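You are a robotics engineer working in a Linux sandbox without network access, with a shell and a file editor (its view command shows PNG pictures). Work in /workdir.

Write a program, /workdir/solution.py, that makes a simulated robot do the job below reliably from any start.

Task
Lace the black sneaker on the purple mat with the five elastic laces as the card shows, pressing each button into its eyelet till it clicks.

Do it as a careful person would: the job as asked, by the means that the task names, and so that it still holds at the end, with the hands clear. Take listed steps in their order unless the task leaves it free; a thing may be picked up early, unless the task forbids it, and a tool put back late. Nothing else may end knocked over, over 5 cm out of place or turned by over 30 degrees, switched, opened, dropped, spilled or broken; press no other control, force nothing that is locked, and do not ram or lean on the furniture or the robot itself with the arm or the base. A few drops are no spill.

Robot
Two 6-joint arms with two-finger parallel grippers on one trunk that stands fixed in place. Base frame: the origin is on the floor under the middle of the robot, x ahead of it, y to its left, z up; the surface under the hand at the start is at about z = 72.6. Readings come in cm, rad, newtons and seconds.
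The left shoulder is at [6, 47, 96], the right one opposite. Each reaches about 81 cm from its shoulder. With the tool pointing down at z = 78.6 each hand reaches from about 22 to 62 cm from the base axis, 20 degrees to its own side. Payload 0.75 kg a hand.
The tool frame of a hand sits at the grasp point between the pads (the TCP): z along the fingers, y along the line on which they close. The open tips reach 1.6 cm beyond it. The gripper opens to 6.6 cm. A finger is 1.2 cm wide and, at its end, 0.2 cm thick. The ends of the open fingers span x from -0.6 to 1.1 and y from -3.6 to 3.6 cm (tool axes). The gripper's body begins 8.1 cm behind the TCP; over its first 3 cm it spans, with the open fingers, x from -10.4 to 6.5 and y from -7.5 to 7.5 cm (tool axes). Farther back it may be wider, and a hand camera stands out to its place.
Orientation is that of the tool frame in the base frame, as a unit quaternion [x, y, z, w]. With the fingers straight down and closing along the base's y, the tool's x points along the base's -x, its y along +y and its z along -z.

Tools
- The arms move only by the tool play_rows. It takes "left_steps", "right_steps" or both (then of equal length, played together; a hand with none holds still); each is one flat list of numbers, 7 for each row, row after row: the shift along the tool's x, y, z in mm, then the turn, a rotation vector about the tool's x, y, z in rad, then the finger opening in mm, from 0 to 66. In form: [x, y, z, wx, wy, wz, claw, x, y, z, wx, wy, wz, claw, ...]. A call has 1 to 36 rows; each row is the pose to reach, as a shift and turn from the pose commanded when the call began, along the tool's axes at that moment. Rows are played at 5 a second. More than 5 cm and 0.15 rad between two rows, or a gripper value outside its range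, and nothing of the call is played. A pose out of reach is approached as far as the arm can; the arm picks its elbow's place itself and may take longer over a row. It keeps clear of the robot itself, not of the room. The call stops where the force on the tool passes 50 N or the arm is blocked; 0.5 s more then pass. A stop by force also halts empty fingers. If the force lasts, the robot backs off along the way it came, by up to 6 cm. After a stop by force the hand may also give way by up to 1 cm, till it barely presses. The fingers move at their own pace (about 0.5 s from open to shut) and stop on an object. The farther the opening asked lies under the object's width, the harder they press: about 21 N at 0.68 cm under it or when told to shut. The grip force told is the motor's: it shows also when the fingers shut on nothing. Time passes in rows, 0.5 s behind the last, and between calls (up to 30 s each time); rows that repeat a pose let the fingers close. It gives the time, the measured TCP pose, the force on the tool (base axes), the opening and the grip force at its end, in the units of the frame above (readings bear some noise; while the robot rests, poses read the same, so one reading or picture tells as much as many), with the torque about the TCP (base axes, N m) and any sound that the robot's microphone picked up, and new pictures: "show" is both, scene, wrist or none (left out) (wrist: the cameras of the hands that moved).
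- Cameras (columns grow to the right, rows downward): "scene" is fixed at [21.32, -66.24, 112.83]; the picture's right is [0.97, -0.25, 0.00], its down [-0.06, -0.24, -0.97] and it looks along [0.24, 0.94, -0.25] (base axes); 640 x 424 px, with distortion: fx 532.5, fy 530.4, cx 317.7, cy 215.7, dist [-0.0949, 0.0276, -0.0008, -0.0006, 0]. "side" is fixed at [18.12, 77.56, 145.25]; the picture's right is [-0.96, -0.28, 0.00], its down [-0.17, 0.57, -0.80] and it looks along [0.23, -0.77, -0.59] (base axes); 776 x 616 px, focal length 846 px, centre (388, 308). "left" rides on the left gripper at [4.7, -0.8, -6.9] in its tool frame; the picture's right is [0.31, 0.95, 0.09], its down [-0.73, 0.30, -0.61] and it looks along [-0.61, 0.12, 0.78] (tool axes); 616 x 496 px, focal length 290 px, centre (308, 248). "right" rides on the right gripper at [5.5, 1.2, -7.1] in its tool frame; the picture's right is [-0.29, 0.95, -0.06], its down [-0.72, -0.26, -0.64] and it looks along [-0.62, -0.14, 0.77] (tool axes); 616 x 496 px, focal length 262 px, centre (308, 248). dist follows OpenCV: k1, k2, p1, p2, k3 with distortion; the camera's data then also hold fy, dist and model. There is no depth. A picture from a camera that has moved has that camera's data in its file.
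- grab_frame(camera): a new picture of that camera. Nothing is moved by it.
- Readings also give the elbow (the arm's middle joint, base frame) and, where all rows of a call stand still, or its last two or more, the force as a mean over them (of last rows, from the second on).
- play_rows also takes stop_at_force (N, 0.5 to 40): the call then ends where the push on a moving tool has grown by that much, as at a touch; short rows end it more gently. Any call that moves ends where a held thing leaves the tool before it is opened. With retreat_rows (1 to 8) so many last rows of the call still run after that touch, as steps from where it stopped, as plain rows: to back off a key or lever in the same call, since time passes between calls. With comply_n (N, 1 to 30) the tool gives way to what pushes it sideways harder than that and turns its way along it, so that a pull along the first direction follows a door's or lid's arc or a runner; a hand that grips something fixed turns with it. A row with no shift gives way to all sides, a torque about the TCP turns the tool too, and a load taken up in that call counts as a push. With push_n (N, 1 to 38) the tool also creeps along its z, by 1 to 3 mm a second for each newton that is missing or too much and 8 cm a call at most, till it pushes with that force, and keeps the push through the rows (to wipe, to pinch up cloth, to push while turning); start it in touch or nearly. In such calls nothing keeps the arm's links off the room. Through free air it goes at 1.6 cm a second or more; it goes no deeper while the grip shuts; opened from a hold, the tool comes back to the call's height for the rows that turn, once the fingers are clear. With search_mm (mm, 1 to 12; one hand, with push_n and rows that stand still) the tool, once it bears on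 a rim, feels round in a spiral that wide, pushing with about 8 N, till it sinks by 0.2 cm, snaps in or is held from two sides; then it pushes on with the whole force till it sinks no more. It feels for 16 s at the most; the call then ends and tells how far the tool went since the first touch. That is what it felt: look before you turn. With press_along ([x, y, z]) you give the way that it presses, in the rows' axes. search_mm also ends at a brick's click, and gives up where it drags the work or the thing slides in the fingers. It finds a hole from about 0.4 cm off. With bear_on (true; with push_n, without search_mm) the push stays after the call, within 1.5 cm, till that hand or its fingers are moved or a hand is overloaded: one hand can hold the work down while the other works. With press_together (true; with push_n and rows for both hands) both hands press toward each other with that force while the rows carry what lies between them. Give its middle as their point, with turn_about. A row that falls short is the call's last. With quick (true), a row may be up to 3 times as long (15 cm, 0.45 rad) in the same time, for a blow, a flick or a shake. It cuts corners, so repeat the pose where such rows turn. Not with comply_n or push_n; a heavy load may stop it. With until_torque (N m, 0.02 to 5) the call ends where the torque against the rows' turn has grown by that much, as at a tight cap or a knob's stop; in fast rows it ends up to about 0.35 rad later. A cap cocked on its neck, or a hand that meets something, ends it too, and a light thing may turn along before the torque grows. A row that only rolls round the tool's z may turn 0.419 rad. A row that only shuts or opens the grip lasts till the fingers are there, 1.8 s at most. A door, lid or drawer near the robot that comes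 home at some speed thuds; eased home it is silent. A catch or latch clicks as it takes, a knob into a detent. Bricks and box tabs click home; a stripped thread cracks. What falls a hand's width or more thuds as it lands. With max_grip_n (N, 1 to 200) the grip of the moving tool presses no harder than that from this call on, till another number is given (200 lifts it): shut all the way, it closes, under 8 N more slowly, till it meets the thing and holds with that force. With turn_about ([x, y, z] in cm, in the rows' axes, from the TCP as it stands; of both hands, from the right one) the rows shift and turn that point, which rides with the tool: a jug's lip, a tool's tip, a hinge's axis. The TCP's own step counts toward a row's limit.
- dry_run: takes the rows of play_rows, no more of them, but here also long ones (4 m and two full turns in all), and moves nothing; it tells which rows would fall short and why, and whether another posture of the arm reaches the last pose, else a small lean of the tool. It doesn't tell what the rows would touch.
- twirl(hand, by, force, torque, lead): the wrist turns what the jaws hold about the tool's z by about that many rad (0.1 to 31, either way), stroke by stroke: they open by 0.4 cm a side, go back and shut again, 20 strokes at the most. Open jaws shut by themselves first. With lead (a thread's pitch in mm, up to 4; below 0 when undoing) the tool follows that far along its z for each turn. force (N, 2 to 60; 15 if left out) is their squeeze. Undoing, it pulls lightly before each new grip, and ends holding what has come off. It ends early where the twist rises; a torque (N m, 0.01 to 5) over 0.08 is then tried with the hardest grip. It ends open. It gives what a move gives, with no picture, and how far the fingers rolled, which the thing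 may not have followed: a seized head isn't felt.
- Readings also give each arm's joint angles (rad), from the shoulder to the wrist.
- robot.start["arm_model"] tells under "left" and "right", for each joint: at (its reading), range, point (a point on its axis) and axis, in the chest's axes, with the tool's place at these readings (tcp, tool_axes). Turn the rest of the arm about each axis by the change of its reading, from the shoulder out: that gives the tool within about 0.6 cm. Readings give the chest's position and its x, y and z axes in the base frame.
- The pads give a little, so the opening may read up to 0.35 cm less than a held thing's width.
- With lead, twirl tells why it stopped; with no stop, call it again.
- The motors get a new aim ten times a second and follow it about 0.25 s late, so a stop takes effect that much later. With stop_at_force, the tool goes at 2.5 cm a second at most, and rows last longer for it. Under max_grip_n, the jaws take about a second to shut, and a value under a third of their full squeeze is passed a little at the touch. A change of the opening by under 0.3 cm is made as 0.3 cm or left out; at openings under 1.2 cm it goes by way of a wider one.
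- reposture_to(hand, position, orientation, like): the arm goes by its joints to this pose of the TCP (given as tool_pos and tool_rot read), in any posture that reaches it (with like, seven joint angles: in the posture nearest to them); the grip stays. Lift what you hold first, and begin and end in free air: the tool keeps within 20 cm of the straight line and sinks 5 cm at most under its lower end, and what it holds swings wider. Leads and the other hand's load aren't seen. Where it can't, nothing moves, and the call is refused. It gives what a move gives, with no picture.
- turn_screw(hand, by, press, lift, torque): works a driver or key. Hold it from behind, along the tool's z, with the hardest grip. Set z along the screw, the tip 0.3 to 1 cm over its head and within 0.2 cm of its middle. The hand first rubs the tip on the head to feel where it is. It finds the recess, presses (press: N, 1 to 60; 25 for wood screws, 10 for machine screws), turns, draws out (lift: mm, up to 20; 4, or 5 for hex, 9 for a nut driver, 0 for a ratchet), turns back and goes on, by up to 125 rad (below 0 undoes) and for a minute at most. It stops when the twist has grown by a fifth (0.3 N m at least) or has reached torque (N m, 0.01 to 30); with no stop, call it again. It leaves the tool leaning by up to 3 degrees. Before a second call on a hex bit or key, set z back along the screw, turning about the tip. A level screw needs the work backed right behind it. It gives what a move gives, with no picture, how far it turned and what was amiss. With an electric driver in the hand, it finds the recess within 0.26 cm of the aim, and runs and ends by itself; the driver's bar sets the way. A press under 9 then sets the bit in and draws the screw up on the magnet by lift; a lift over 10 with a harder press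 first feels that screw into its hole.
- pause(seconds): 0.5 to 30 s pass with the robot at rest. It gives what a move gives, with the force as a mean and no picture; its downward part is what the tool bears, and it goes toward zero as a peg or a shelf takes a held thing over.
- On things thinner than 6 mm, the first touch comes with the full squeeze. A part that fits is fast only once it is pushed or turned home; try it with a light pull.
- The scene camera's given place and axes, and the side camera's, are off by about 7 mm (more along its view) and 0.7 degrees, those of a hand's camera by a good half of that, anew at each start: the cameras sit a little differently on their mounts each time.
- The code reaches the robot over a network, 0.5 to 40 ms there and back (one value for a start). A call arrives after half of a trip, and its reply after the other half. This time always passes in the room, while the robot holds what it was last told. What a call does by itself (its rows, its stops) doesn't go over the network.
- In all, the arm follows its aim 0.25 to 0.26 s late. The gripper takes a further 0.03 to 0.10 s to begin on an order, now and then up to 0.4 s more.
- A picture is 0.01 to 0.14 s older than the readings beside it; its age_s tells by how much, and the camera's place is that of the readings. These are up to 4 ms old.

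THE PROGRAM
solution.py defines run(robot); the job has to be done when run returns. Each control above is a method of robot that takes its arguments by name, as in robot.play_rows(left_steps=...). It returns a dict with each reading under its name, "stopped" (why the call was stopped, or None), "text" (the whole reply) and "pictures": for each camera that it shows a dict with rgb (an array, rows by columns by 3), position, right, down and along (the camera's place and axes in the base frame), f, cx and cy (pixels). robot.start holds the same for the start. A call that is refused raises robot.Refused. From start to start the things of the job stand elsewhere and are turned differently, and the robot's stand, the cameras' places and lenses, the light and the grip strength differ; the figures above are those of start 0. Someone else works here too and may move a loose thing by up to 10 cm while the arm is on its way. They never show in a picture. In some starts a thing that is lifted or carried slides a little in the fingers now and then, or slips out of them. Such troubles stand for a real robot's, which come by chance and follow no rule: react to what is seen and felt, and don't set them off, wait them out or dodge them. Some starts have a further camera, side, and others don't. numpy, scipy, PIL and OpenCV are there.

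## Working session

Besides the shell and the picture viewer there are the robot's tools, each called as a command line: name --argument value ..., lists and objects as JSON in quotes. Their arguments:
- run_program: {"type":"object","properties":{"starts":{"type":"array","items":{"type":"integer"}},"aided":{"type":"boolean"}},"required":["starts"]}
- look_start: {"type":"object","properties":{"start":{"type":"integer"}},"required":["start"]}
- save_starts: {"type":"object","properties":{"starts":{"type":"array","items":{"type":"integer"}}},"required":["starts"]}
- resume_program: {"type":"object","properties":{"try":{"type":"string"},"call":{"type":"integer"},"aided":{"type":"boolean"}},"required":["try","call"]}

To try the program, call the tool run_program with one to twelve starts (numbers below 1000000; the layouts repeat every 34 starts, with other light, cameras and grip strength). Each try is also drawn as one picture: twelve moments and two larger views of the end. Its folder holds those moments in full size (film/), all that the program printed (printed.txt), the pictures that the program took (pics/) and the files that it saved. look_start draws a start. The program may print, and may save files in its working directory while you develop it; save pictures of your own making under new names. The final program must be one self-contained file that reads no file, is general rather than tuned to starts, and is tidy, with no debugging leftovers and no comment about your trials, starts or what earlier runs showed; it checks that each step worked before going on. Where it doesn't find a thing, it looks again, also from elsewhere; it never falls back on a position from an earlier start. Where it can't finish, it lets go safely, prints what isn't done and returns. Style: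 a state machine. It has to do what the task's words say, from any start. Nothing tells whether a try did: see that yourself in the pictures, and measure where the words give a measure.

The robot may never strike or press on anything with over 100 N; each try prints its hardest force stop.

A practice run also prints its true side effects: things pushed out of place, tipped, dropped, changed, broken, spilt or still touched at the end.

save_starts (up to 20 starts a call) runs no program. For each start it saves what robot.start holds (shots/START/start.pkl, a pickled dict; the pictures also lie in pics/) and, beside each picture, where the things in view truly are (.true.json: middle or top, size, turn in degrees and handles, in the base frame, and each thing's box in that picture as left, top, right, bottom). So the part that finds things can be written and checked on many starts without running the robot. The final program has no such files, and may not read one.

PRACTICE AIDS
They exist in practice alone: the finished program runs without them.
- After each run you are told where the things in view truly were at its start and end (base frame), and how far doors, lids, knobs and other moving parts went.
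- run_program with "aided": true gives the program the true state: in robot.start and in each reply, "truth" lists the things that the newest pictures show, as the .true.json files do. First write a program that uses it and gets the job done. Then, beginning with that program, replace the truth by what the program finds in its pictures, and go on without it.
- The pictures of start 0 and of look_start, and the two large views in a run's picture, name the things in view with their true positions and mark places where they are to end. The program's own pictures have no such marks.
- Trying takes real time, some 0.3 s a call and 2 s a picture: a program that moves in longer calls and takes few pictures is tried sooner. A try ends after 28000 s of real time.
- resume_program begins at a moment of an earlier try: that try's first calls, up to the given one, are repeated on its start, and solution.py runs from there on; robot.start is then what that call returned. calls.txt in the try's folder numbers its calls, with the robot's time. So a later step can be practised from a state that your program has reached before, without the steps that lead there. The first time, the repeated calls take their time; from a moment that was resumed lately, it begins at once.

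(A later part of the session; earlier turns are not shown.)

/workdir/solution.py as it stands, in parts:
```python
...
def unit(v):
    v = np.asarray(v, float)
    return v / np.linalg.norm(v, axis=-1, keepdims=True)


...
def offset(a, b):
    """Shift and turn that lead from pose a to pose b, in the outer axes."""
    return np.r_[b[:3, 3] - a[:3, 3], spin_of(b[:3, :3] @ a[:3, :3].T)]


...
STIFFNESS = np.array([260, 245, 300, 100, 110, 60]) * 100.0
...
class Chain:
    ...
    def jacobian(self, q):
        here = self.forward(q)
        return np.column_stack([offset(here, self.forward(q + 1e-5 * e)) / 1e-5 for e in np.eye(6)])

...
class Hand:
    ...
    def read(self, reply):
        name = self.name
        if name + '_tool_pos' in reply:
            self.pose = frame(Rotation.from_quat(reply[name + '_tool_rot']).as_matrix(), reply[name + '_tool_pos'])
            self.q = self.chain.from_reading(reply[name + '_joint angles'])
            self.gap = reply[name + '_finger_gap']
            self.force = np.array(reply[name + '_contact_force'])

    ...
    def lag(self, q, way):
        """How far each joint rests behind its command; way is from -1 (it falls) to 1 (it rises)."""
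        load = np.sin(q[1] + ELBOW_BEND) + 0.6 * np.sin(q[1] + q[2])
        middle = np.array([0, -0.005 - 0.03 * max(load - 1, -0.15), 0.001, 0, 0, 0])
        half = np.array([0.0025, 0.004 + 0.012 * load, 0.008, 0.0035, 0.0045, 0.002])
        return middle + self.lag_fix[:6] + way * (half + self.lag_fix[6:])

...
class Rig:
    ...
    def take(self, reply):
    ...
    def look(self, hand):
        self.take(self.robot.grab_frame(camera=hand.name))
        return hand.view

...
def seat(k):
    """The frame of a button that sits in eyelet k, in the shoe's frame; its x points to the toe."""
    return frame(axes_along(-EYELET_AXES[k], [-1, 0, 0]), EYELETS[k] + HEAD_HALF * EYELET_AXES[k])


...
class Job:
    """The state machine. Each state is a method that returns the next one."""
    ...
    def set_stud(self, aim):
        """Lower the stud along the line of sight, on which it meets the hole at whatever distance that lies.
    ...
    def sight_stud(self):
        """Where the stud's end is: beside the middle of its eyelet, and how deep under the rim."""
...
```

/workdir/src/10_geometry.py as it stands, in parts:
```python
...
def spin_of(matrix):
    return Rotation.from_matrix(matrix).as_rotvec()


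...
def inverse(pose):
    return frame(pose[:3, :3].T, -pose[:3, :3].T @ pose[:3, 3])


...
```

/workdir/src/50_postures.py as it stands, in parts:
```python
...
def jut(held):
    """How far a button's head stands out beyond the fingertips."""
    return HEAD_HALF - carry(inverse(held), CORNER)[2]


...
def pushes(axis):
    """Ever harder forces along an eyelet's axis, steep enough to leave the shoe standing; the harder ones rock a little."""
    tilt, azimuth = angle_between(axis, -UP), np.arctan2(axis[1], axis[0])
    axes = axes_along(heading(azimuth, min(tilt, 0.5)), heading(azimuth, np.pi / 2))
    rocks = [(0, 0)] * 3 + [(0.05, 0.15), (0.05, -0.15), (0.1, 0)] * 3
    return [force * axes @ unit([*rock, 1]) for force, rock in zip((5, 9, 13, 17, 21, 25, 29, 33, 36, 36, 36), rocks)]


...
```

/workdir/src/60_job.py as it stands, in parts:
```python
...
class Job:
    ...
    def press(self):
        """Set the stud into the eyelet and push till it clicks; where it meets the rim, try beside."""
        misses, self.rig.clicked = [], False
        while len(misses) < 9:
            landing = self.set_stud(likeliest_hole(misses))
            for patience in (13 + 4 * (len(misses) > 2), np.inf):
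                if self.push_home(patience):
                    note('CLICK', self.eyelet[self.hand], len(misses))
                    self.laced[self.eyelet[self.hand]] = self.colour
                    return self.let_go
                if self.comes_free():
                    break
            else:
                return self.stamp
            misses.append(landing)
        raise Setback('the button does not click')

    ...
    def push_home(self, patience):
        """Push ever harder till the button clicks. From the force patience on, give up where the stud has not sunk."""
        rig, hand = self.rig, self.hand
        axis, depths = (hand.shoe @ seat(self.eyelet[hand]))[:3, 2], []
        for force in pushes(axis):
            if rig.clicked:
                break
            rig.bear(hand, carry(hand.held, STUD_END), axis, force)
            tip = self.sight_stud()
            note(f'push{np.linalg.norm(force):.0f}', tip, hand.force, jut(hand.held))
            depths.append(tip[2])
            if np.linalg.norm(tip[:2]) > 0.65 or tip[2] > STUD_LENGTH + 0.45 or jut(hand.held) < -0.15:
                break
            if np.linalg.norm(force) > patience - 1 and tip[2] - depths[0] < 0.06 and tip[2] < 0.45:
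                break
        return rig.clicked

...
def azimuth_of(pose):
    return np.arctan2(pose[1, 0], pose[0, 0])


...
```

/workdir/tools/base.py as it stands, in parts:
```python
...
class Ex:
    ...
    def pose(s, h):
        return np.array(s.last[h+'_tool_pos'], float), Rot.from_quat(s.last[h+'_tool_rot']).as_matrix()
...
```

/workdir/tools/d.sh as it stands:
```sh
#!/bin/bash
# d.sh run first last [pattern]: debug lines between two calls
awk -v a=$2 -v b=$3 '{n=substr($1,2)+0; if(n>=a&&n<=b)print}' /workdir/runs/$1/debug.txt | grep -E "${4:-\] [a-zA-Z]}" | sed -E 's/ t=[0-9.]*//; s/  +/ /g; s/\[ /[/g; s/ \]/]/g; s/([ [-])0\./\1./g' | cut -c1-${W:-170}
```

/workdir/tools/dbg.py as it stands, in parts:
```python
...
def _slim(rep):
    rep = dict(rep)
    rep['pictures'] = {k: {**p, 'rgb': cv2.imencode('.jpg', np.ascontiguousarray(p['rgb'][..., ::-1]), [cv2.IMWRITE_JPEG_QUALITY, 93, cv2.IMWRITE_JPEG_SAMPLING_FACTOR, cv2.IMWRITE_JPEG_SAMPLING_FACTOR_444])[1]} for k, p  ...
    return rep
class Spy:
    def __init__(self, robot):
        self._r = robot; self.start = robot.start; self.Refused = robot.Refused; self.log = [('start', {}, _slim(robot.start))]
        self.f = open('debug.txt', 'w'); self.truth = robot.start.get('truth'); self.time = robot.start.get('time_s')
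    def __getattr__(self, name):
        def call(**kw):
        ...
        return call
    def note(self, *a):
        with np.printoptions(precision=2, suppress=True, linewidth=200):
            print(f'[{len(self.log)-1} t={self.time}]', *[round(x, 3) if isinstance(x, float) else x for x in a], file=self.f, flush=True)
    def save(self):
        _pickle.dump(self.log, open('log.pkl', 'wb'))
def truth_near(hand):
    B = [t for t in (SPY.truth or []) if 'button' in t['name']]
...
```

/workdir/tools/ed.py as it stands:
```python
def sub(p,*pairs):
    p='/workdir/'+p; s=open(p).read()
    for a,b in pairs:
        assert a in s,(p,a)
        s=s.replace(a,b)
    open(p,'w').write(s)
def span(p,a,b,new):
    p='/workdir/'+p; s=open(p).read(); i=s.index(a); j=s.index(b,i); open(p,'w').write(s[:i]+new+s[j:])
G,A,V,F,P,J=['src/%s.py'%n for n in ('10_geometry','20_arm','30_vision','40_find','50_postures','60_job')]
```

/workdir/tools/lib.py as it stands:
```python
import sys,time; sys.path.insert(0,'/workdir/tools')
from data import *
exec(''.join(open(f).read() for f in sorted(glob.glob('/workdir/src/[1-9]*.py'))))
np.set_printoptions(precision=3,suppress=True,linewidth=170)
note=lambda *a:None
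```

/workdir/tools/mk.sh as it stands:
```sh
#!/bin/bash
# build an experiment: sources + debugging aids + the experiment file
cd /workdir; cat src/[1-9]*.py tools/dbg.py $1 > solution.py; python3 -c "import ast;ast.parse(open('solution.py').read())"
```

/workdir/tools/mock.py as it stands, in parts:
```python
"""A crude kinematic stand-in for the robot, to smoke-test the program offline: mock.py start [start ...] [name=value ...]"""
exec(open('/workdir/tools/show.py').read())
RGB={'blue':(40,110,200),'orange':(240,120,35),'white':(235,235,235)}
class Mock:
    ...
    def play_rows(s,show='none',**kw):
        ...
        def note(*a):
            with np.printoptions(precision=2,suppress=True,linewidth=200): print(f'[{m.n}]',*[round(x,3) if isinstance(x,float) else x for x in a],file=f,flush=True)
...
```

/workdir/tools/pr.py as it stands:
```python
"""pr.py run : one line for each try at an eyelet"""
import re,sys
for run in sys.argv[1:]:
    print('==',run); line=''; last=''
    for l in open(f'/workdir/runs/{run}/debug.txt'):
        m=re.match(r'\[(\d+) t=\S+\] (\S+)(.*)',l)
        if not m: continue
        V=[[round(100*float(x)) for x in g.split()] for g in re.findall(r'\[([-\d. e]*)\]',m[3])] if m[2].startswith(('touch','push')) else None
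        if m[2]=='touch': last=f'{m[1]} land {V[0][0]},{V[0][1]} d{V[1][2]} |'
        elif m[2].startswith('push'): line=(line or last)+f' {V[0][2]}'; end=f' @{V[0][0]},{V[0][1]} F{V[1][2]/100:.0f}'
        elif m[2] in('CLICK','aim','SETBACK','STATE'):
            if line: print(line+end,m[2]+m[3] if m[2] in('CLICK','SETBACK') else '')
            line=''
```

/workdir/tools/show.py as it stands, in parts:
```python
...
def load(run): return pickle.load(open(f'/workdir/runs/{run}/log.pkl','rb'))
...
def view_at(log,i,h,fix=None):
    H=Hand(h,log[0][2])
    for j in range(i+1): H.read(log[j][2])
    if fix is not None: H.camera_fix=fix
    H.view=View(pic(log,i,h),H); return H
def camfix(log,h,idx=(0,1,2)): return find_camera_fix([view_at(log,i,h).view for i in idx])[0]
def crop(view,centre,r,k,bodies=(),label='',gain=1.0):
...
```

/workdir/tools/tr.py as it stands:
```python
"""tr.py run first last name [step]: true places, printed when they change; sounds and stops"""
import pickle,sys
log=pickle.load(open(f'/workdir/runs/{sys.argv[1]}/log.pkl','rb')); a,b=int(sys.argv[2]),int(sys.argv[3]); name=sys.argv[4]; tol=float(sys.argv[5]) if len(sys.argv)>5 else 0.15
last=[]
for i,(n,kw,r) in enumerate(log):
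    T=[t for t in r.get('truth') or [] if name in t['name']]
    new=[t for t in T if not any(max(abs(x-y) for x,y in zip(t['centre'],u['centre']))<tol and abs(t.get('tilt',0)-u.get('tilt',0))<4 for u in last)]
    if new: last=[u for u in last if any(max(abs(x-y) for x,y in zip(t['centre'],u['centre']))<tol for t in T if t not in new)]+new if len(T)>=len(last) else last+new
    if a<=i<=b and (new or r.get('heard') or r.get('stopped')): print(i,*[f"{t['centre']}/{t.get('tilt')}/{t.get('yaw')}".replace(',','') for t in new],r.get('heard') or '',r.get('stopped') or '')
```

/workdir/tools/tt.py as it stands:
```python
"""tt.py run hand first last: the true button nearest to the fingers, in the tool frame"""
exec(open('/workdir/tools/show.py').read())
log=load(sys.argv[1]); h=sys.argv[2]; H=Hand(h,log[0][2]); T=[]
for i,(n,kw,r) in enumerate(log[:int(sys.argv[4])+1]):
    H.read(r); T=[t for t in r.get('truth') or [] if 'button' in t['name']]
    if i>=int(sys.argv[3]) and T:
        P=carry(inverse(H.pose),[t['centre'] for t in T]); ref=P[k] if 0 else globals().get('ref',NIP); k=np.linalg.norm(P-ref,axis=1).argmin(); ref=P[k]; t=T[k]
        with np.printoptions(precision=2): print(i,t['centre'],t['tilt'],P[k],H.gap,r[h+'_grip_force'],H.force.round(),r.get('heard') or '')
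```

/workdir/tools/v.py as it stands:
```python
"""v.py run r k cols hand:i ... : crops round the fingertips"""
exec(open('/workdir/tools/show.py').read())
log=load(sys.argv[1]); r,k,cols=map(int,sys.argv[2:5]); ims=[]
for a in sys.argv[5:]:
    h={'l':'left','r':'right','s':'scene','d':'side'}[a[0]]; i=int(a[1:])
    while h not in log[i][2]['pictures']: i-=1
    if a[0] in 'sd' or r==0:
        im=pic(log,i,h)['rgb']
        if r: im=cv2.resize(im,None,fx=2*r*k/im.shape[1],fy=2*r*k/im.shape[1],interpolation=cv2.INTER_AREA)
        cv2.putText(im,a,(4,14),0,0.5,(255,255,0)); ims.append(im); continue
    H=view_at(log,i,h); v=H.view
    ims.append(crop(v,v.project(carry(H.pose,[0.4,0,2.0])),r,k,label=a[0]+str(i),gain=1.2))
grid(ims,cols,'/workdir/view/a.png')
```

```bash
cd /workdir; python3 - <<'E'
exec(open('tools/ed.py').read())
sub(J,("for patience in (13 + 4 * (len(misses) > 2), np.inf):","for patience in (9 + 4 * (len(misses) // 3), np.inf):"),
("""        axis, depths = (hand.shoe @ seat(self.eyelet[hand]))[:3, 2], []
""","""        axis, depths = (hand.shoe @ seat(self.eyelet[hand]))[:3, 2], []
        least_jut = min(jut(hand.held) - 0.15, 0.05)
"""),("jut(hand.held) < -0.15:","jut(hand.held) < least_jut:"),
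("tip[2] - depths[0] < 0.06 and tip[2] < 0.45","tip[2] - depths[0] < 0.02 * len(depths) and tip[2] < 0.45"))
sub('tools/dbg.py',("    def note(self, *a):\n","    def note(self, *a):\n        if a[0] == 'STATE': self.states.append((len(self.log) - 1, a[1], _snapshot(JOB)))\n"),
("self.time = robot.start.get('time_s')\n    def __g","self.time = robot.start.get('time_s'); self.states = []\n    def __g"),
("        _pickle.dump(self.log, open('log.pkl', 'wb'))\n","""        _pickle.dump(self.log, open('log.pkl', 'wb')); _pickle.dump(self.states, open('states.pkl', 'wb'))
RESUME = None
def _convert(x, f):
    if isinstance(x, dict): return {_convert(k, f): _convert(v, f) for k, v in x.items()}
    if isinstance(x, (list, tuple, set)): return type(x)(_convert(v, f) for v in x)
    return f(x)
def _snapshot(job):
    plain = lambda o, skip: _convert({k: v for k, v in vars(o).items() if k not in skip}, lambda x: '@' + x.name if isinstance(x, Hand) else x)
    return _pickle.dumps((job.first, plain(job, ('rig', 'first', 'calibrate')), plain(job.rig, ('robot',)), [plain(h, ('chain', 'view')) for h in job.rig.hands]))
_init = Job.__init__
def _init_job(job, robot):
    global JOB
    JOB = job
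    if RESUME:
        first, attrs, rig, hands = _pickle.loads(RESUME[1]); robot.start = {**first, **robot.start}; robot.log[0] = ('start', {}, _slim(robot.start))
    job.first = {k: v for k, v in robot.start.items() if k not in ('pictures', 'truth', 'text')}
    _init(job, robot)
    if RESUME:
        for o, d in zip((job, job.rig, *job.rig.hands), (attrs, rig, *hands)):
            vars(o).update(_convert(d, lambda x: getattr(job.rig, x[1:]) if isinstance(x, str) and x[:1] == '@' else x))
        for h in job.rig.hands: job.rig.look(h)
        job.calibrate = getattr(job, RESUME[0])
Job.__init__ = _init_job
"""))
sub('tools/show.py',("def camfix(log,h,idx=(0,1,2)):","def fixof(run,h): return pickle.loads(pickle.load(open(f'/workdir/runs/{run}/states.pkl','rb'))[-1][2])[3][h=='right']['camera_fix']\ndef camfix(log,h,idx=(0,1,2)):"))
E
cat > tools/resume.py <<'E'
"""resume.py run call [state] : append the job's state at that call to solution.py"""
import pickle,sys
S=[s for s in pickle.load(open(f'/workdir/runs/{sys.argv[1]}/states.pkl','rb')) if s[0]==int(sys.argv[2])][-1]
open('/workdir/solution.py','a').write(f'\nRESUME = ({(sys.argv[3:] or [S[1]])[0]!r}, {S[2]!r})\n'); print(S[:2])
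E
cat > tools/x1.py <<'E'

_rng = np.random.default_rng(1)
_press = Job.press
def press(self):
    rig, hand = self.rig, self.hand
    rig.clicked = False
    a = _rng.uniform(0, 6.28); aim = 0.27 * np.array([np.cos(a), np.sin(a)])
    landing = self.set_stud(aim)
    axis = (hand.shoe @ seat(self.eyelet[hand]))[:3, 2]
    along = hand.command[:3, :3].T @ unit(pushes(axis)[0])
    rep = rig.take(rig.robot.play_rows(**{hand.name + '_steps': [0.0] * 7 * 3}, push_n=20, search_mm=4, press_along=[float(x) for x in along], show='wrist'))
    note('SEARCH', landing, rep['stopped'], rep.get('heard'), {k: v for k, v in rep.items() if k not in ('text', 'truth', 'pictures', 'stopped') and not k.startswith(('left', 'right', 'chest'))})
    note('after', self.sight_stud(), hand.force, hand.q)
    before = hand.pose
    rep = rig.take(rig.robot.play_rows(**{hand.name + '_steps': [0.0] * 7 * 2}, show='wrist'))
    note('still', offset(before, hand.pose), hand.force, rep['stopped'])
    torque = hand.chain.jacobian(hand.q).T @ np.r_[hand.force, 100 * np.array(rep[hand.name + '_wrist_torque'])]
    note('torque', -torque / STIFFNESS, hand.lag(hand.q, 0))
    return None
Job.press = press
E
tools/mk.sh; python3 tools/mock.py 9 2>&1 | tail -5; tools/mk.sh tools/x1.py
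```

```text
All ten buttons have clicked and are seen in their eyelets.
9 calls 206 t 410 sat [4, 8, 3, 9, 2, 6, 1, 7, 0, 5] room 2.3 3.0 stretch 1.41 cpu 31
```

```bash
cd /workdir; tools/mk.sh
```

```text
(no output)
```

run_program --starts '[36,38,41,35]' --aided true

```text
start 36: the program ran to its end; ended at 1052 s after 952 calls; force stops 3, the hardest at 50 N; side effects: lace block tipped; lace block on the floor; white lace a on the floor; white lace b on the floor; orange lace a on the floor; orange lace b on the floor; picture: runs/018_start36/film.png
truly, at the start (base frame, cm): white elastic lace middle [46.5, 1.8, 74.5]; white lace button middle [46.8, 3.9, 74.3], turned -99.0 degrees; white lace button middle [46.1, -0.3, 74.3], turned -99.0 degrees; orange elastic lace middle [39.5, 2.9, 74.5]; orange lace button middle [39.9, 5.4, 74.3], turned -99.0 degrees; orange lace button middle [39.2, 0.4, 74.3], turned -99.0 degrees; orange elastic lace middle [49.9, 1.2, 74.5]; orange lace button middle [50.3, 3.8, 74.3], turned -99.0 degrees; orange lace button middle [49.5, -1.3, 74.3], turned -99.0 degrees; blue elastic lace middle [53.4, 0.7, 74.4]; blue lace button middle [53.8, 3.4, 74.3], turned -99.0 degrees; blue lace button middle [53.0, -2.0, 74.3], turned -99.0 degrees; blue elastic lace middle [43.0, 2.3, 74.4]; blue lace button middle [43.4, 5.0, 74.3], turned -99.0 degrees; blue lace button middle [42.6, -0.4, 74.3], turned -99.0 degrees; lasted sneaker middle [41.8, -15.8, 77.7], turned 177.0 degrees
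truly, at the end (base frame, cm): white elastic lace middle [48.1, 20.3, 0.0]; white lace button middle [46.2, 21.3, 0.0], turned 140.0 degrees; white lace button middle [49.7, 19.1, 0.4], turned -55.0 degrees; orange elastic lace middle [47.0, 47.0, -0.1]; orange lace button middle [45.1, 45.7, 0.0], turned -81.0 degrees; orange lace button middle [49.3, 48.4, 0.0], turned 79.0 degrees; orange elastic lace middle [62.2, 24.8, 0.0]; orange lace button middle [62.5, 22.0, 0.0], turned 175.0 degrees; orange lace button middle [62.0, 27.4, 0.4], turned 97.0 degrees; blue elastic lace middle [55.6, 15.3, -0.1]; blue lace button middle [53.1, 16.9, 0.0], turned -111.0 degrees; blue lace button middle [58.1, 13.8, 0.0], turned -81.0 degrees; blue elastic lace middle [56.1, 2.6, 81.9]; blue lace button middle [57.0, 5.0, 82.0], turned -84.0 degrees; blue lace button middle [55.1, 0.3, 81.6], turned -176.0 degrees; yellow duster middle [36.9, -40.2, 72.5], its own corners [[48.4, -54.3, 72.5], [51.1, -28.7, 72.5], [25.4, -26.1, 72.5], [22.8, -51.6, 72.5]], 99% lying open
press: a move was stopped (stopped in row 2 (right hand): the force on the tool passed its limit at 50 N (the readings are from after the stop); the commanded pose is now the measured one)
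press: a move was stopped (stopped in row 2 (right hand): the force on the tool passed its limit at 50 N (the readings are from after the stop); the commanded pose is now the measured one)
press: a move was stopped (stopped in row 2 (right hand): the force on the tool passed its limit at 50 N (the readings are from after the stop); the commanded pose is now the measured one)
press: the button does not click
press: the button does not click
press: the button does not click
press: the button does not click
stamp: the button does not click
Not done: the blue lace from eyelet 4 to 8, the blue lace from eyelet 3 to 9, the orange lace from eyelet 2 to 6, the orange lace from eyelet 1 to 7, the white lace from eyelet 0 to 5

start 38: the program ran to its end; ended at 588 s after 327 calls; force stops 0; side effects: none; picture: runs/018_start38/film.png
truly, at the start (base frame, cm): white elastic lace middle [43.5, 18.2, 75.4]; white lace button middle [43.3, 20.3, 75.2], turned -84.0 degrees; white lace button middle [43.7, 16.1, 75.2], turned -84.0 degrees; orange elastic lace middle [36.5, 17.5, 75.4]; orange lace button middle [36.3, 20.0, 75.2], turned -84.0 degrees; orange lace button middle [36.8, 15.0, 75.2], turned -84.0 degrees; orange elastic lace middle [47.0, 18.5, 75.4]; orange lace button middle [46.7, 21.1, 75.2], turned -84.0 degrees; orange lace button middle [47.2, 16.0, 75.2], turned -84.0 degrees; blue elastic lace middle [50.5, 18.9, 75.4]; blue lace button middle [50.2, 21.6, 75.2], turned -84.0 degrees; blue lace button middle [50.7, 16.2, 75.2], turned -84.0 degrees; blue elastic lace middle [40.0, 17.9, 75.4]; blue lace button middle [39.7, 20.6, 75.2], turned -84.0 degrees; blue lace button middle [40.3, 15.1, 75.2], turned -84.0 degrees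; lasted sneaker middle [42.4, 1.8, 78.7], turned -171.0 degrees
truly, at the end (base frame, cm): white elastic lace middle [39.4, 0.1, 80.9]; white lace button middle [39.0, 2.1, 80.8], turned -75.0 degrees; white lace button middle [39.9, -1.9, 80.8], turned 80.0 degrees; orange elastic lace middle [42.2, 0.8, 81.8]; orange lace button middle [42.6, 3.2, 81.9], turned -73.0 degrees; orange lace button middle [41.8, -1.7, 81.5], turned 67.0 degrees; orange elastic lace middle [42.1, 0.6, 81.9]; orange lace button middle [40.8, 2.7, 81.3], turned -75.0 degrees; orange lace button middle [43.6, -1.4, 81.9], turned 32.0 degrees; blue elastic lace middle [45.8, 1.3, 82.9]; blue lace button middle [44.4, 3.7, 82.5], turned -43.0 degrees; blue lace button middle [47.4, -0.9, 82.9], turned 95.0 degrees; blue elastic lace middle [45.8, 1.5, 82.8]; blue lace button middle [46.4, 4.2, 82.9], turned -43.0 degrees; blue lace button middle [45.4, -1.2, 82.4], turned 26.0 degrees; yellow duster middle [38.1, -24.0, 73.4], its own corners [[52.5, -35.3, 73.5], [49.6, -9.7, 73.5], [23.8, -12.7, 73.5], [26.9, -38.1, 73.5]], 99% lying open
All ten buttons have clicked and are seen in their eyelets.

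start 41: the program ran to its end; ended at 632 s after 375 calls; force stops 0; side effects: none; picture: runs/018_start41/film.png
truly, at the start (base frame, cm): white elastic lace middle [42.0, 13.0, 74.8]; white lace button middle [41.8, 15.1, 74.6], turned -85.0 degrees; white lace button middle [42.2, 10.9, 74.6], turned -85.0 degrees; orange elastic lace middle [35.0, 12.4, 74.8]; orange lace button middle [34.8, 14.9, 74.6], turned -85.0 degrees; orange lace button middle [35.2, 9.9, 74.6], turned -85.0 degrees; orange elastic lace middle [45.5, 13.3, 74.8]; orange lace button middle [45.3, 15.8, 74.6], turned -85.0 degrees; orange lace button middle [45.7, 10.7, 74.6], turned -85.0 degrees; blue elastic lace middle [49.0, 13.5, 74.8]; blue lace button middle [48.7, 16.3, 74.6], turned -85.0 degrees; blue lace button middle [49.2, 10.8, 74.6], turned -85.0 degrees; blue elastic lace middle [38.5, 12.7, 74.8]; blue lace button middle [38.3, 15.4, 74.6], turned -85.0 degrees; blue lace button middle [38.7, 10.0, 74.6], turned -85.0 degrees; lasted sneaker middle [42.8, -5.7, 78.1], turned 175.0 degrees
truly, at the end (base frame, cm): white elastic lace middle [39.4, -6.4, 80.3]; white lace button middle [39.5, -4.3, 80.2], turned -83.0 degrees; white lace button middle [39.3, -8.4, 80.2], turned 6.0 degrees; orange elastic lace middle [42.2, -6.5, 81.1]; orange lace button middle [43.3, -4.3, 81.3], turned -80.0 degrees; orange lace button middle [41.2, -8.7, 80.7], turned 15.0 degrees; orange elastic lace middle [42.1, -6.7, 81.3]; orange lace button middle [41.4, -4.3, 80.7], turned -84.0 degrees; orange lace button middle [42.9, -9.0, 81.3], turned -15.0 degrees; blue elastic lace middle [45.9, -6.9, 82.3]; blue lace button middle [45.2, -4.3,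 81.9], turned -58.0 degrees; blue lace button middle [46.7, -9.5, 82.2], turned 62.0 degrees; blue elastic lace middle [45.9, -6.8, 82.1]; blue lace button middle [47.2, -4.3, 82.3], turned -67.0 degrees; blue lace button middle [44.8, -9.2, 81.8], turned -26.0 degrees; yellow duster middle [34.9, -28.8, 72.8], its own corners [[47.3, -42.2, 72.8], [48.4, -16.5, 72.8], [22.5, -15.5, 72.8], [21.6, -41.1, 72.8]], 99% lying open
All ten buttons have clicked and are seen in their eyelets.

start 35: the program ran to its end; ended at 608 s after 352 calls; force stops 0; side effects: none; picture: runs/018_start35/film.png
truly, at the start (base frame, cm): white elastic lace middle [51.6, 9.8, 74.2]; white lace button middle [51.9, 11.9, 74.0], turned -99.0 degrees; white lace button middle [51.3, 7.8, 74.0], turned -99.0 degrees; orange elastic lace middle [44.7, 10.9, 74.2]; orange lace button middle [45.0, 13.4, 74.0], turned -99.0 degrees; orange lace button middle [44.3, 8.4, 74.0], turned -99.0 degrees; orange elastic lace middle [55.0, 9.3, 74.2]; orange lace button middle [55.4, 11.8, 74.0], turned -99.0 degrees; orange lace button middle [54.7, 6.8, 74.0], turned -99.0 degrees; blue elastic lace middle [58.5, 8.8, 74.2]; blue lace button middle [58.9, 11.5, 74.0], turned -99.0 degrees; blue lace button middle [58.1, 6.1, 74.0], turned -99.0 degrees; blue elastic lace middle [48.1, 10.4, 74.2]; blue lace button middle [48.5, 13.0, 74.0], turned -99.0 degrees; blue lace button middle [47.7, 7.7, 74.0], turned -99.0 degrees; lasted sneaker middle [41.0, -5.9, 77.5], turned 174.0 degrees
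truly, at the end (base frame, cm): white elastic lace middle [35.8, -6.7, 79.7]; white lace button middle [35.9, -4.7, 79.6], turned -79.0 degrees; white lace button middle [35.7, -8.7, 79.6], turned -135.0 degrees; orange elastic lace middle [38.6, -6.7, 80.6]; orange lace button middle [39.7, -4.5, 80.8], turned -100.0 degrees; orange lace button middle [37.6, -9.0, 80.2], turned 10.0 degrees; orange elastic lace middle [38.5, -7.0, 80.8]; orange lace button middle [37.8, -4.5, 80.2], turned -82.0 degrees; orange lace button middle [39.4, -9.3, 80.8], turned -6.0 degrees; blue elastic lace middle [42.3, -7.2, 81.7]; blue lace button middle [41.6, -4.6, 81.3], turned -65.0 degrees; blue lace button middle [43.2, -9.8, 81.7], turned 20.0 degrees; blue elastic lace middle [42.4, -7.0, 81.6]; blue lace button middle [43.6, -4.5, 81.7], turned -38.0 degrees; blue lace button middle [41.3, -9.5, 81.2], turned 17.0 degrees; yellow duster middle [32.4, -30.6, 72.2], its own corners [[44.2, -44.6, 72.2], [46.4, -18.9, 72.2], [20.6, -16.7, 72.2], [18.5, -42.3, 72.2]], 99% lying open
All ten buttons have clicked and are seen in their eyelets.
```

```bash
cd /workdir; python3 tools/pr.py 018_start36 | head -14 | cut -c1-120; python3 tools/tr.py 018_start36 0 330 sneaker 0.8 | head -30 | cut -c1-100 | paste -sd' '; W=130 tools/d.sh 018_start36 20 70 | head -64
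```

```text
== 018_start36
31 land -41,3 d-19 | 11 9 @-31,20 F12 
40 land 0,4 d13 | 23 35 58 @-20,-3 F16 CLICK 4 1
55 land 5,26 d-2 | 2 3 @-18,38 F13 
66 land -7,-7 d14 | 28 42 44 54 57 49 @-50,45 F23 
78 land 5,-9 d10 | 57 62 87 94 95 94 96 83 80 @17,-37 F33 SETBACK a move was stopped (stopped in row 2 (right hand): the
102 land -50,0 d-2 | 26 43 45 @-71,9 F17 
114 land 7,-27 d43 | 63 60 60 63 65 64 64 65 62 62 63 @-13,-33 F32 
131 land 25,-15 d44 | 62 65 63 62 60 65 64 66 67 70 67 @2,-31 F33 
149 land 17,4 d14 | 64 75 70 69 70 69 67 70 75 71 70 @28,-24 F30 
166 land 18,-29 d23 | 61 64 65 64 63 63 63 63 66 64 65 @2,-51 F34 
184 land -7,-27 d45 | 46 51 52 49 53 51 50 50 @-36,-13 F34 SETBACK a move was stopped (stopped in row 2 (right hand): th
204 land 24,-15 d30 | 71 71 73 72 71 71 69 68 68 70 72 @22,-29 F32 
221 land -8,4 d21 | 59 62 62 59 62 65 61 66 70 67 68 @7,-19 F32 
0 [41.8 -15.8 77.7]/0/177.0   43 snap  88  stopped in row 2 (right hand): the force on the tool passed its limit at 50 N (the readings are  138 [42.4 -15.0 77.7]/0/177.0   188 [42.9 -14.2 77.7]/0/177.0   193  stopped in row 2 (right hand): the force on the tool passed its limit at 50 N (the readings are 229 [43.5 -13.3 77.7]/0/176.0   265 [44.0 -12.5 77.7]/0/176.0   305 [44.5 -11.7 77.7]/0/176.0   309  stopped in row 2 (right hand): the force on the tool passed its limit at 50 N (the readings are
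[21] STATE carry
[22] identify left 4 [-.48 .6 .46 .03 -.05 -.03] [0, 1, 2, 3, 4, 6, 7, 8, 9] [] 4.756 3.4
[22] identify right 4 [-.84 .63 -.21 -.03 .01 .02] [0, 1, 2, 3, 4, 5, 6, 7, 8] [] 4.914 3.367
[23] follow left [-.28 -.09 -.11 -. -. -.01] [1, 2, 3, 4, 7, 8] [] 3.19 2.709
[23] follow right [.08 .04 .1 -. . -.] [0, 1, 2, 3, 4, 5, 6, 7, 8] [] 4.863 4.646
[24] follow left [-.15 .01 -.12 . . -.] [2, 3, 4] [] 1.64 1.251
[24] follow right [.03 .05 .09 -. -. .] [1, 2, 3, 4, 6, 7, 8, 9] [] 4.077 4.088
[24] carry [-4. -2. 4.] [-1.07 .93 .95 .38 .55 -1.37] [.47 .37 1.9 .78 .68 -.04] 3.262
[24] STATE press
[26] aim [.05 .] [-.07 .23] [.25 .18 -.34]
[27] aim [.05 .] [.14 .08] [.44 .03 -.33]
[28] touch [-.47 .08] [-.15 .03 -.35] [-3.3 3.8 3.1]
[29] touch [.07 .15] [.21 .13 -.15] [1.7 -1.7 3.6]
[30] touch [-.1 -.07] [.06 -.1 -.17] [-2.3 2.8 4.2]
[31] touch [-.41 .03] [-.24 .01 -.19] [1.3 -5.3 3.6]
[32] push5 [-.32 .23 .11] [-3.9 8. 9.4] .187
[33] push9 [-.31 .2 .09] [-1. 3.6 11.8] .118
[34] lift 1 .737 .871 [6.5 -15.3 -6.]
[36] aim [.05 .] [-.3 .49] [.12 .42 -.45]
[37] aim [.05 .] [.06 .18] [.41 .12 -.38]
[38] aim [.05 .] [.13 .13] [.4 .09 -.3]
[39] touch [.19 -.02] [.22 -.03 -.03] [-8.4 15.4 3.3]
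[40] touch [. .04] [-.12 .05 .13] [-5.8 9.8 3.7]
[41] push5 [-.14 .05 .23] [-10. 17.9 8.6] .146
[42] push9 [-.21 .01 .35] [-5.8 14.1 9.8] .138
[43] push13 [-.2 -.03 .58] [-10.8 20.7 15.6] .134
[43] CLICK 4 1
[43] STATE let_go
[47] STATE turn_in
[48] follow right [-.19 .13 -.08 .01 .01 .] [1, 2, 4, 6, 7, 8, 9] [] 3.361 3.76
[49] follow right [-.06 .15 .08 .01 . .01] [1, 6, 7, 8] [] 1.904 1.734
[49] STATE press
[51] aim [.05 .] [-.01 .02] [.29 -.1 -.43]
[52] touch [.2 .23] [.29 .19 -.14] [-5.8 -3.3 4.7]
[53] touch [.04 .2] [.06 .19 -.03] [-9.4 -8. 9.5]
[54] touch [.06 .24] [.06 .24 -.01] [-9.8 -6.7 9.6]
[55] touch [.05 .26] [.06 .25 -.02] [-8.6 -5.3 5.8]
[56] push5 [-.05 .32 .02] [-10.1 -8.1 10.8] .322
[57] push9 [-.18 .38 .03] [-6.7 -7.1 12.6] .306
[58] lift 1 .266 .398 [8.4 3.4 .2]
[59] lift 3 .782 1.069 [4.6 2.9 -2.]
[61] aim [.05 .] [-.06 .15] [.28 -.01 -.46]
[62] aim [.05 .] [-.02 -.] [.27 -.14 -.39]
[63] touch [.16 .04] [.31 -.03 -.2] [-5.9 -.6 4.4]
[64] touch [-.05 -.08] [. -.1 -.06] [-6.7 .4 4.4]
[65] touch [-.09 -.03] [-.14 . .08] [-6.6 -5.3 6.]
[66] touch [-.07 -.07] [-.17 -.02 .14] [-6.3 -5.2 7.7]
[67] push5 [-.18 .12 .28] [-9.8 -7.7 12.3] .269
[68] push9 [-.16 .17 .42] [-10.3 -8.4 14.3] .269
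[69] push13 [-.38 .31 .44] [-11.7 -8.6 19.4] .238
[70] push17 [-.37 .35 .54] [-13.2 -11.4 20.7] .222
```

```bash
cd /workdir; W=130 tools/d.sh 018_start36 70 102 'push|lift|touch|SETB' | head -40; python3 tools/tt.py 018_start36 right 62 90 | cut -c1-80; python3 tools/v.py 018_start36 60 3 4 r62 r66 r68 r69 r71 r72 r78 r80 r81 r87 r114 r120
```

```text
[70] push17 [-.37 .35 .54] [-13.2 -11.4 20.7] .222
[71] push21 [-.46 .39 .57] [-7.6 -12.3 22.1] .154
[72] push25 [-.5 .45 .49] [-9.2 -12.8 22.6] .114
[73] lift 1 .144 .292 [7.5 2.9 -1.8]
[74] lift 3 .691 .891 [7.2 3.3 -1.]
[77] touch [.19 -.17] [.22 -.18 -.04] [-5.6 .4 4.6]
[78] touch [.05 -.09] [-.03 -.06 .1] [-5. -1. 4.1]
[79] push5 [.15 -.29 .57] [-2.7 -1.2 3.6] .001
[80] push9 [.15 -.27 .62] [-10.7 -11.5 18.4] .001
[81] push13 [.18 -.33 .87] [-8.3 -9.2 16.9] .001
[82] push17 [.19 -.34 .94] [-16.8 -17.5 23.2] .001
[83] push21 [.21 -.29 .95] [-8.2 -16.9 26.3] .001
[84] push25 [.22 -.33 .94] [-11.5 -16.5 26.5] .001
[85] push29 [.2 -.36 .96] [-16.8 -19.1 30.8] .001
[86] push33 [.14 -.38 .83] [-11. -20.3 36.8] -.141
[87] push36 [.17 -.37 .8] [-13.9 -21.9 33.4] -.141
[88] SETBACK a move was stopped (stopped in row 2 (right hand): the force on the tool passed its limit at 50 N (the readings are f
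[99] touch [-.12 .17] [.09 .11 -.25] [-5.4 -3.1 4.]
[100] touch [-.07 .03] [.02 . -.11] [-5.7 -1.5 4.3]
[101] touch [-.1 -.1] [-.12 -.1 .02] [-6.8 -.5 3.8]
[102] touch [-.5 -.] [-.48 -.01 -.02] [-7.3 -1.2 4.6]
62 [41.3, -19.1, 82.2] 28 [ 0.27 -0.43  1.51] 0.98 21.0 [2. 4. 4.] 
63 [41.3, -18.9, 82.1] 29 [ 0.23 -0.39  1.51] 0.98 20.5 [-6. -1.  4.] 
64 [41.6, -18.9, 82.0] 29 [ 0.22 -0.41  1.46] 0.98 21.1 [-7.  0.  4.] 
65 [41.8, -18.8, 81.9] 29 [ 0.22 -0.47  1.48] 0.98 20.9 [-7. -5.  6.] 
66 [41.8, -18.7, 81.9] 29 [ 0.26 -0.42  1.46] 0.98 20.6 [-6. -5.  8.] 
67 [41.9, -18.5, 81.8] 28 [ 0.25 -0.45  1.47] 0.98 21.2 [-10.  -8.  12.] 
68 [41.9, -18.4, 81.8] 26 [ 0.24 -0.4   1.4 ] 0.98 21.2 [-10.  -8.  14.] 
69 [41.9, -18.4, 81.8] 25 [ 0.28 -0.38  1.28] 0.98 20.8 [-12.  -9.  19.] 
70 [42.0, -18.4, 81.8] 24 [ 0.21 -0.46  1.2 ] 0.98 20.9 [-13. -11.  21.] 
71 [42.0, -18.3, 81.8] 24 [ 0.17 -0.39  1.18] 0.98 20.9 [ -8. -12.  22.] 
72 [42.0, -18.3, 81.8] 24 [ 0.13 -0.39  1.05] 0.98 20.8 [ -9. -13.  23.] 
73 [41.9, -18.4, 82.1] 24 [ 0.14 -0.41  1.01] 0.98 21.2 [ 8.  3. -2.] 
74 [42.0, -18.5, 82.7] 24 [ 0.13 -0.47  0.98] 0.98 20.9 [ 7.  3. -1.] 
75 [40.9, -19.6, 82.5] 22 [ 0.16 -0.42  1.07] 0.98 20.7 [ 8.  7. -2.] 
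76 [40.9, -19.2, 82.1] 23 [ 0.18 -0.37  1.02] 0.98 21.2 [-5. -1.  4.] 
77 [41.1, -19.1, 81.9] 23 [ 0.17 -0.35  0.99] 0.98 20.6 [-6.  0.  5.] 
78 [41.4, -19.0, 81.9] 23 [ 0.13 -0.43  0.98] 0.98 21.1 [-5. -1.  4.] 
79 [41.3, -18.9, 81.3] 23 [ 0.12 -0.43  1.04] 0.98 21.1 [-3. -1.  4.] 
80 [41.3, -18.9, 81.2] 23 [ 0.21 -0.45  1.03] 0.98 20.8 [-11. -12.  18.] 
81 [41.2, -18.9, 81.2] 24 [ 0.12 -0.36  0.75] 1.01 20.9 [-8. -9. 17.] 
82 [41.3, -18.9, 81.2] 24 [ 0.07 -0.41  0.73] 0.99 21.4 [-17. -18.  23.] 
83 [41.3, -18.8, 81.2] 24 [ 0.06 -0.36  0.77] 0.99 21.0 [ -8. -17.  26.] 
84 [41.3, -18.8, 81.2] 24 [ 0.06 -0.37  0.76] 0.99 20.8 [-12. -16.  26.] 
85 [41.3, -18.8, 81.2] 24 [ 0.08 -0.36  0.74] 0.99 21.4 [-17. -19.  31.] 
86 [41.3, -18.8, 81.2] 25 [ 0.1  -0.37  0.73] 0.99 20.6 [-11. -20.  37.] 
87 [41.3, -18.8, 81.2] 25 [ 0.11 -0.39  0.73] 0.99 20.6 [-14. -22.  33.] 
88 [41.3, -18.7, 81.2] 25 [ 0.14 -0.37  0.74] 0.98 21.0 [-2. -2.  3.] 
89 [41.3, -18.7, 81.2] 25 [ 0.14 -0.38  0.75] 0.98 20.5 [-1.  0.  2.] 
90 [41.3, -18.7, 81.2] 25 [ 0.14 -0.38  0.75] 0.98 21.0 [-2.  0.  2.] 
```

View /workdir/view/a.png

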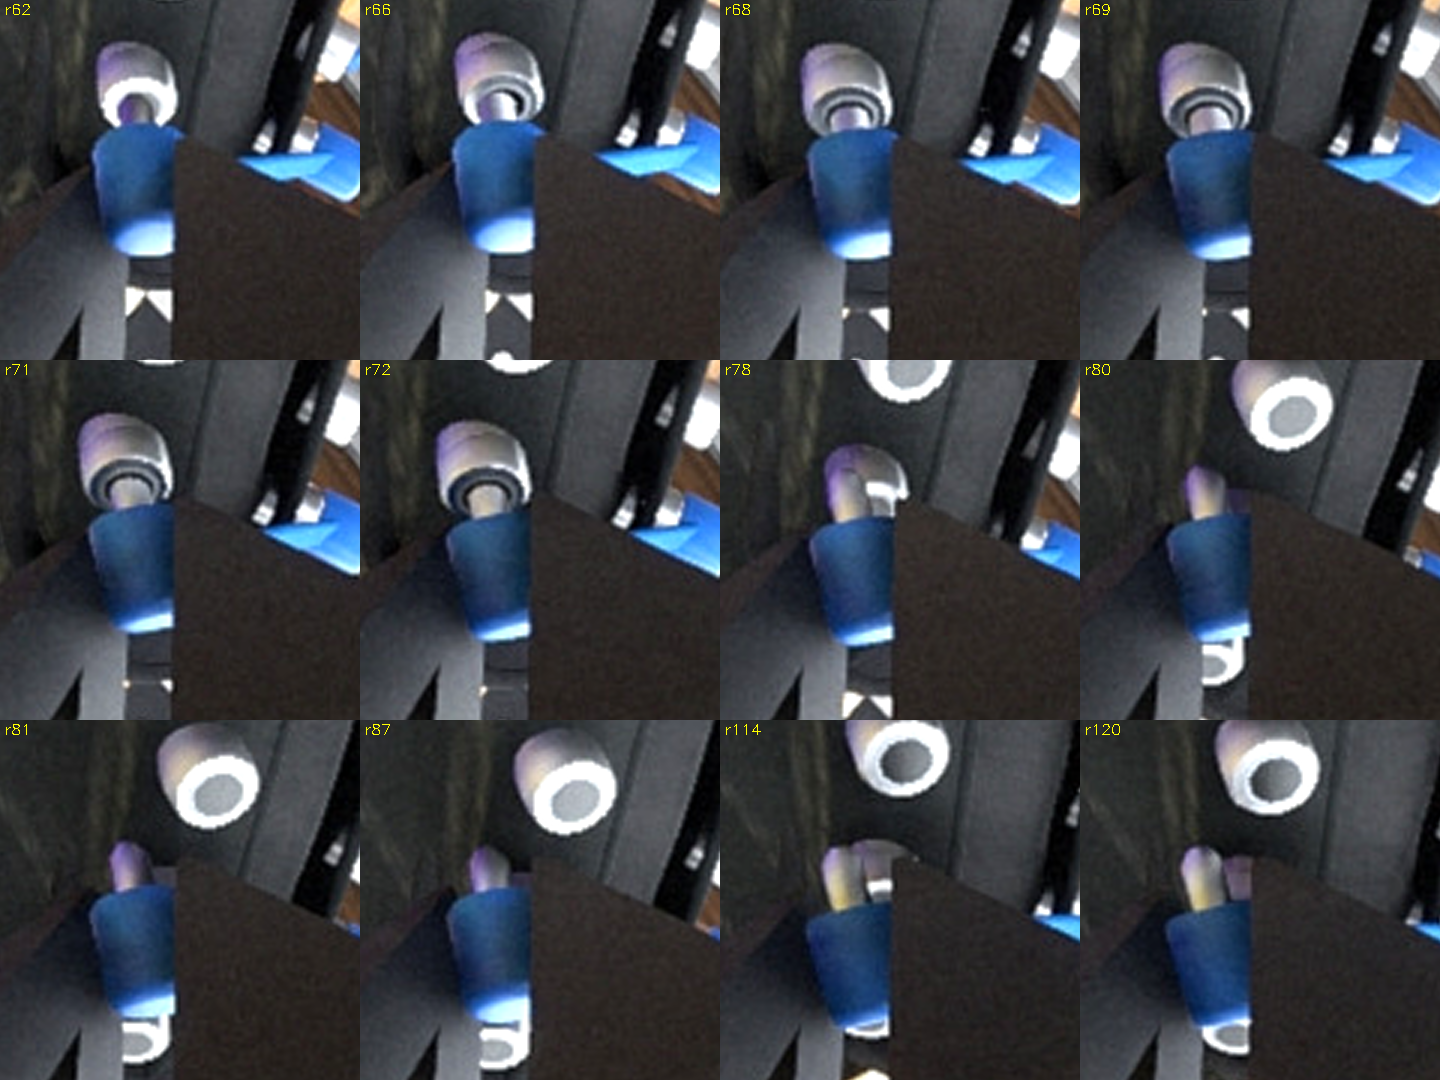

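```bash
cd /workdir; cat >> tools/show.py <<'E'
def snap(run,call):
    S=[s for s in pickle.load(open(f'/workdir/runs/{run}/states.pkl','rb')) if s[0]<=call][-1]; _,job,rig,hands=pickle.loads(S[2]); return job,dict(zip(('left','right'),hands))
E
cat > /tmp/a.py <<'E'
exec(open('/workdir/tools/show.py').read())
for run in ('018_start36','018_start38','018_start41','018_start35'):
    row=[]
    for c,n,s in pickle.load(open(f'/workdir/runs/{run}/states.pkl','rb')):
        if n=='press' and len(row)<10:
            job,H=snap(run,c); h=job['hand'][1:]; k=job['eyelet']['@'+h]; M=inverse(seat(k))@job['seat']
            row.append(f"{k}: y{np.degrees(azimuth_of(M)):.0f} t{np.degrees(np.arcsin(M[2,0])):.0f} l{np.degrees(spin_of(H[h]['held'][:3,:3])[1]):.0f}")
    print(run,' | '.join(row))
log=load('018_start36'); job,H=snap('018_start36',66)
for i in (62,66,69,72):
    X=view_at(log,i,'right'); print(np.degrees(spin_of((inverse(H['right']['shoe']@job['seat'])@X.pose@H['right']['held'])[:3,:3])),X.q)
E
python3 /tmp/a.py; W=150 tools/d.sh 018_start36 66 78 ' held| shoe' | cut -c1-110
```

```text
018_start36 4: y0 t0 l24 | 8: y-43 t0 l18 | 8: y-34 t0 l19 | 8: y-43 t0 l18 | 8: y-43 t0 l20 | 8: y34 t0 l19 | 8: y34 t0 l19 | 8: y34 t0 l19 | 8: y17 t0 l20
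018_start38 4: y-26 t-0 l23 | 8: y34 t0 l23 | 3: y-17 t0 l23 | 9: y-26 t0 l23 | 2: y0 t0 l22 | 6: y9 t0 l22 | 1: y0 t0 l22 | 7: y9 t-5 l22 | 0: y0 t-0 l22 | 5: y-0 t-0 l23
018_start41 4: y-17 t-0 l23 | 8: y34 t0 l28 | 3: y-9 t0 l24 | 9: y-26 t-5 l22 | 2: y0 t0 l21 | 6: y9 t0 l23 | 1: y0 t0 l23 | 7: y17 t-5 l21 | 0: y0 t-0 l23 | 5: y-0 t-0 l22
018_start35 4: y-34 t-0 l23 | 8: y34 t0 l28 | 3: y-17 t0 l24 | 9: y-17 t-0 l19 | 2: y0 t0 l25 | 6: y9 t0 l19 | 1: y0 t0 l24 | 7: y17 t0 l22 | 0: y0 t-0 l22 | 5: y-0 t-0 l21
[-1.738 -2.035  0.062] [ 0.438  0.353  2.255  1.916  0.559 -1.946]
[-3.01  -3.609  0.044] [ 0.429  0.389  2.239  1.967  0.6   -1.998]
[-3.052 -3.51   0.067] [ 0.438  0.403  2.225  1.974  0.599 -1.998]
[-3.223 -3.483  0.675] [ 0.445  0.414  2.218  1.986  0.595 -1.995]
[66] held right .98 [.48 .04 1.28] 23.98 [1.01 .03 2.46] [.85 .17]
[66] shoe right [-.01 .03 .03 -. -. -.] [6, 7, 8] []
[67] held right .98 [.49 .02 1.26] 23.653 [1.01 .02 2.45] [.85 .67]
[67] shoe right [.02 . -.05 -. . .] [6, 7, 8] []
[68] held right .98 [.41 . 1.23] 18.588 [.82 -. 2.46] [.59 .]
[68] shoe right [.05 . .01 . . -.] [6, 7, 8] []
[69] held right .98 [.4 .02 1.22] 18.566 [.82 .01 2.45] [.61 .]
[69] shoe right [.01 .02 -.02 . . .] [6, 7, 8] []
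[70] held right .98 [.33 . 1.16] 17.66 [.72 . 2.4] [.52 .]
[70] shoe right [.03 . .01 -. -. -.] [6, 7, 8] []
[71] held right .98 [.26 -. 1.14] 17.397 [.65 -. 2.38] [.59 .]
[71] shoe right [-.02 -. .03 . . .] [6, 7] [8]
[72] held right .98 [.2 -.02 1.07] 17.7 [.6 -.02 2.31] [.67 .]
[72] shoe right [.05 .08 -.14 . .02 .01] [6] [8]
[72] held right .98 [.19 -.03 1.09] 17.317 [.58 -.03 2.33] [.68 .]
[72] shoe right [-. .04 -.02 -.02 .05 .06] [6, 7] [8]
[73] held right .98 [.1 -.03 1.06] 18.613 [.52 -.03 2.29] [.71 .]
[73] shoe right [-.09 -.05 .1 -. -.01 -.01] [6, 7] [8]
[74] held right .98 [.13 -.04 1.06] 16.561 [.5 -.04 2.31] [.68 .]
[74] shoe right [-.02 -.02 .05 -.04 -.02 -.02] [6, 7] [1]
[75] held right .98 [.14 -.05 1.07] 16.981 [.52 -.05 2.32] [.71 .]
[75] shoe right [-.05 -.11 .01 .02 -.01 -.] [6, 7, 8] [0]
[76] held right .98 [.12 -.05 1.08] 19.539 [.56 -.05 2.31] [.74 .5]
[76] shoe right [.09 .05 -.07 .02 -.01 -.01] [6, 7] [0]
[77] held right .98 [.13 -.04 1.1] 19.528 [.56 -.05 2.32] [.7 .2]
[77] shoe right [.01 -.01 .01 .01 -.02 -.01] [0, 5, 6, 7] []
[78] held right .98 [.13 -.03 1.1] 16.4 [.5 -.03 2.34] [.75 .]
[78] shoe right [-.02 . .04 -. -. -.] [6, 7] []
```

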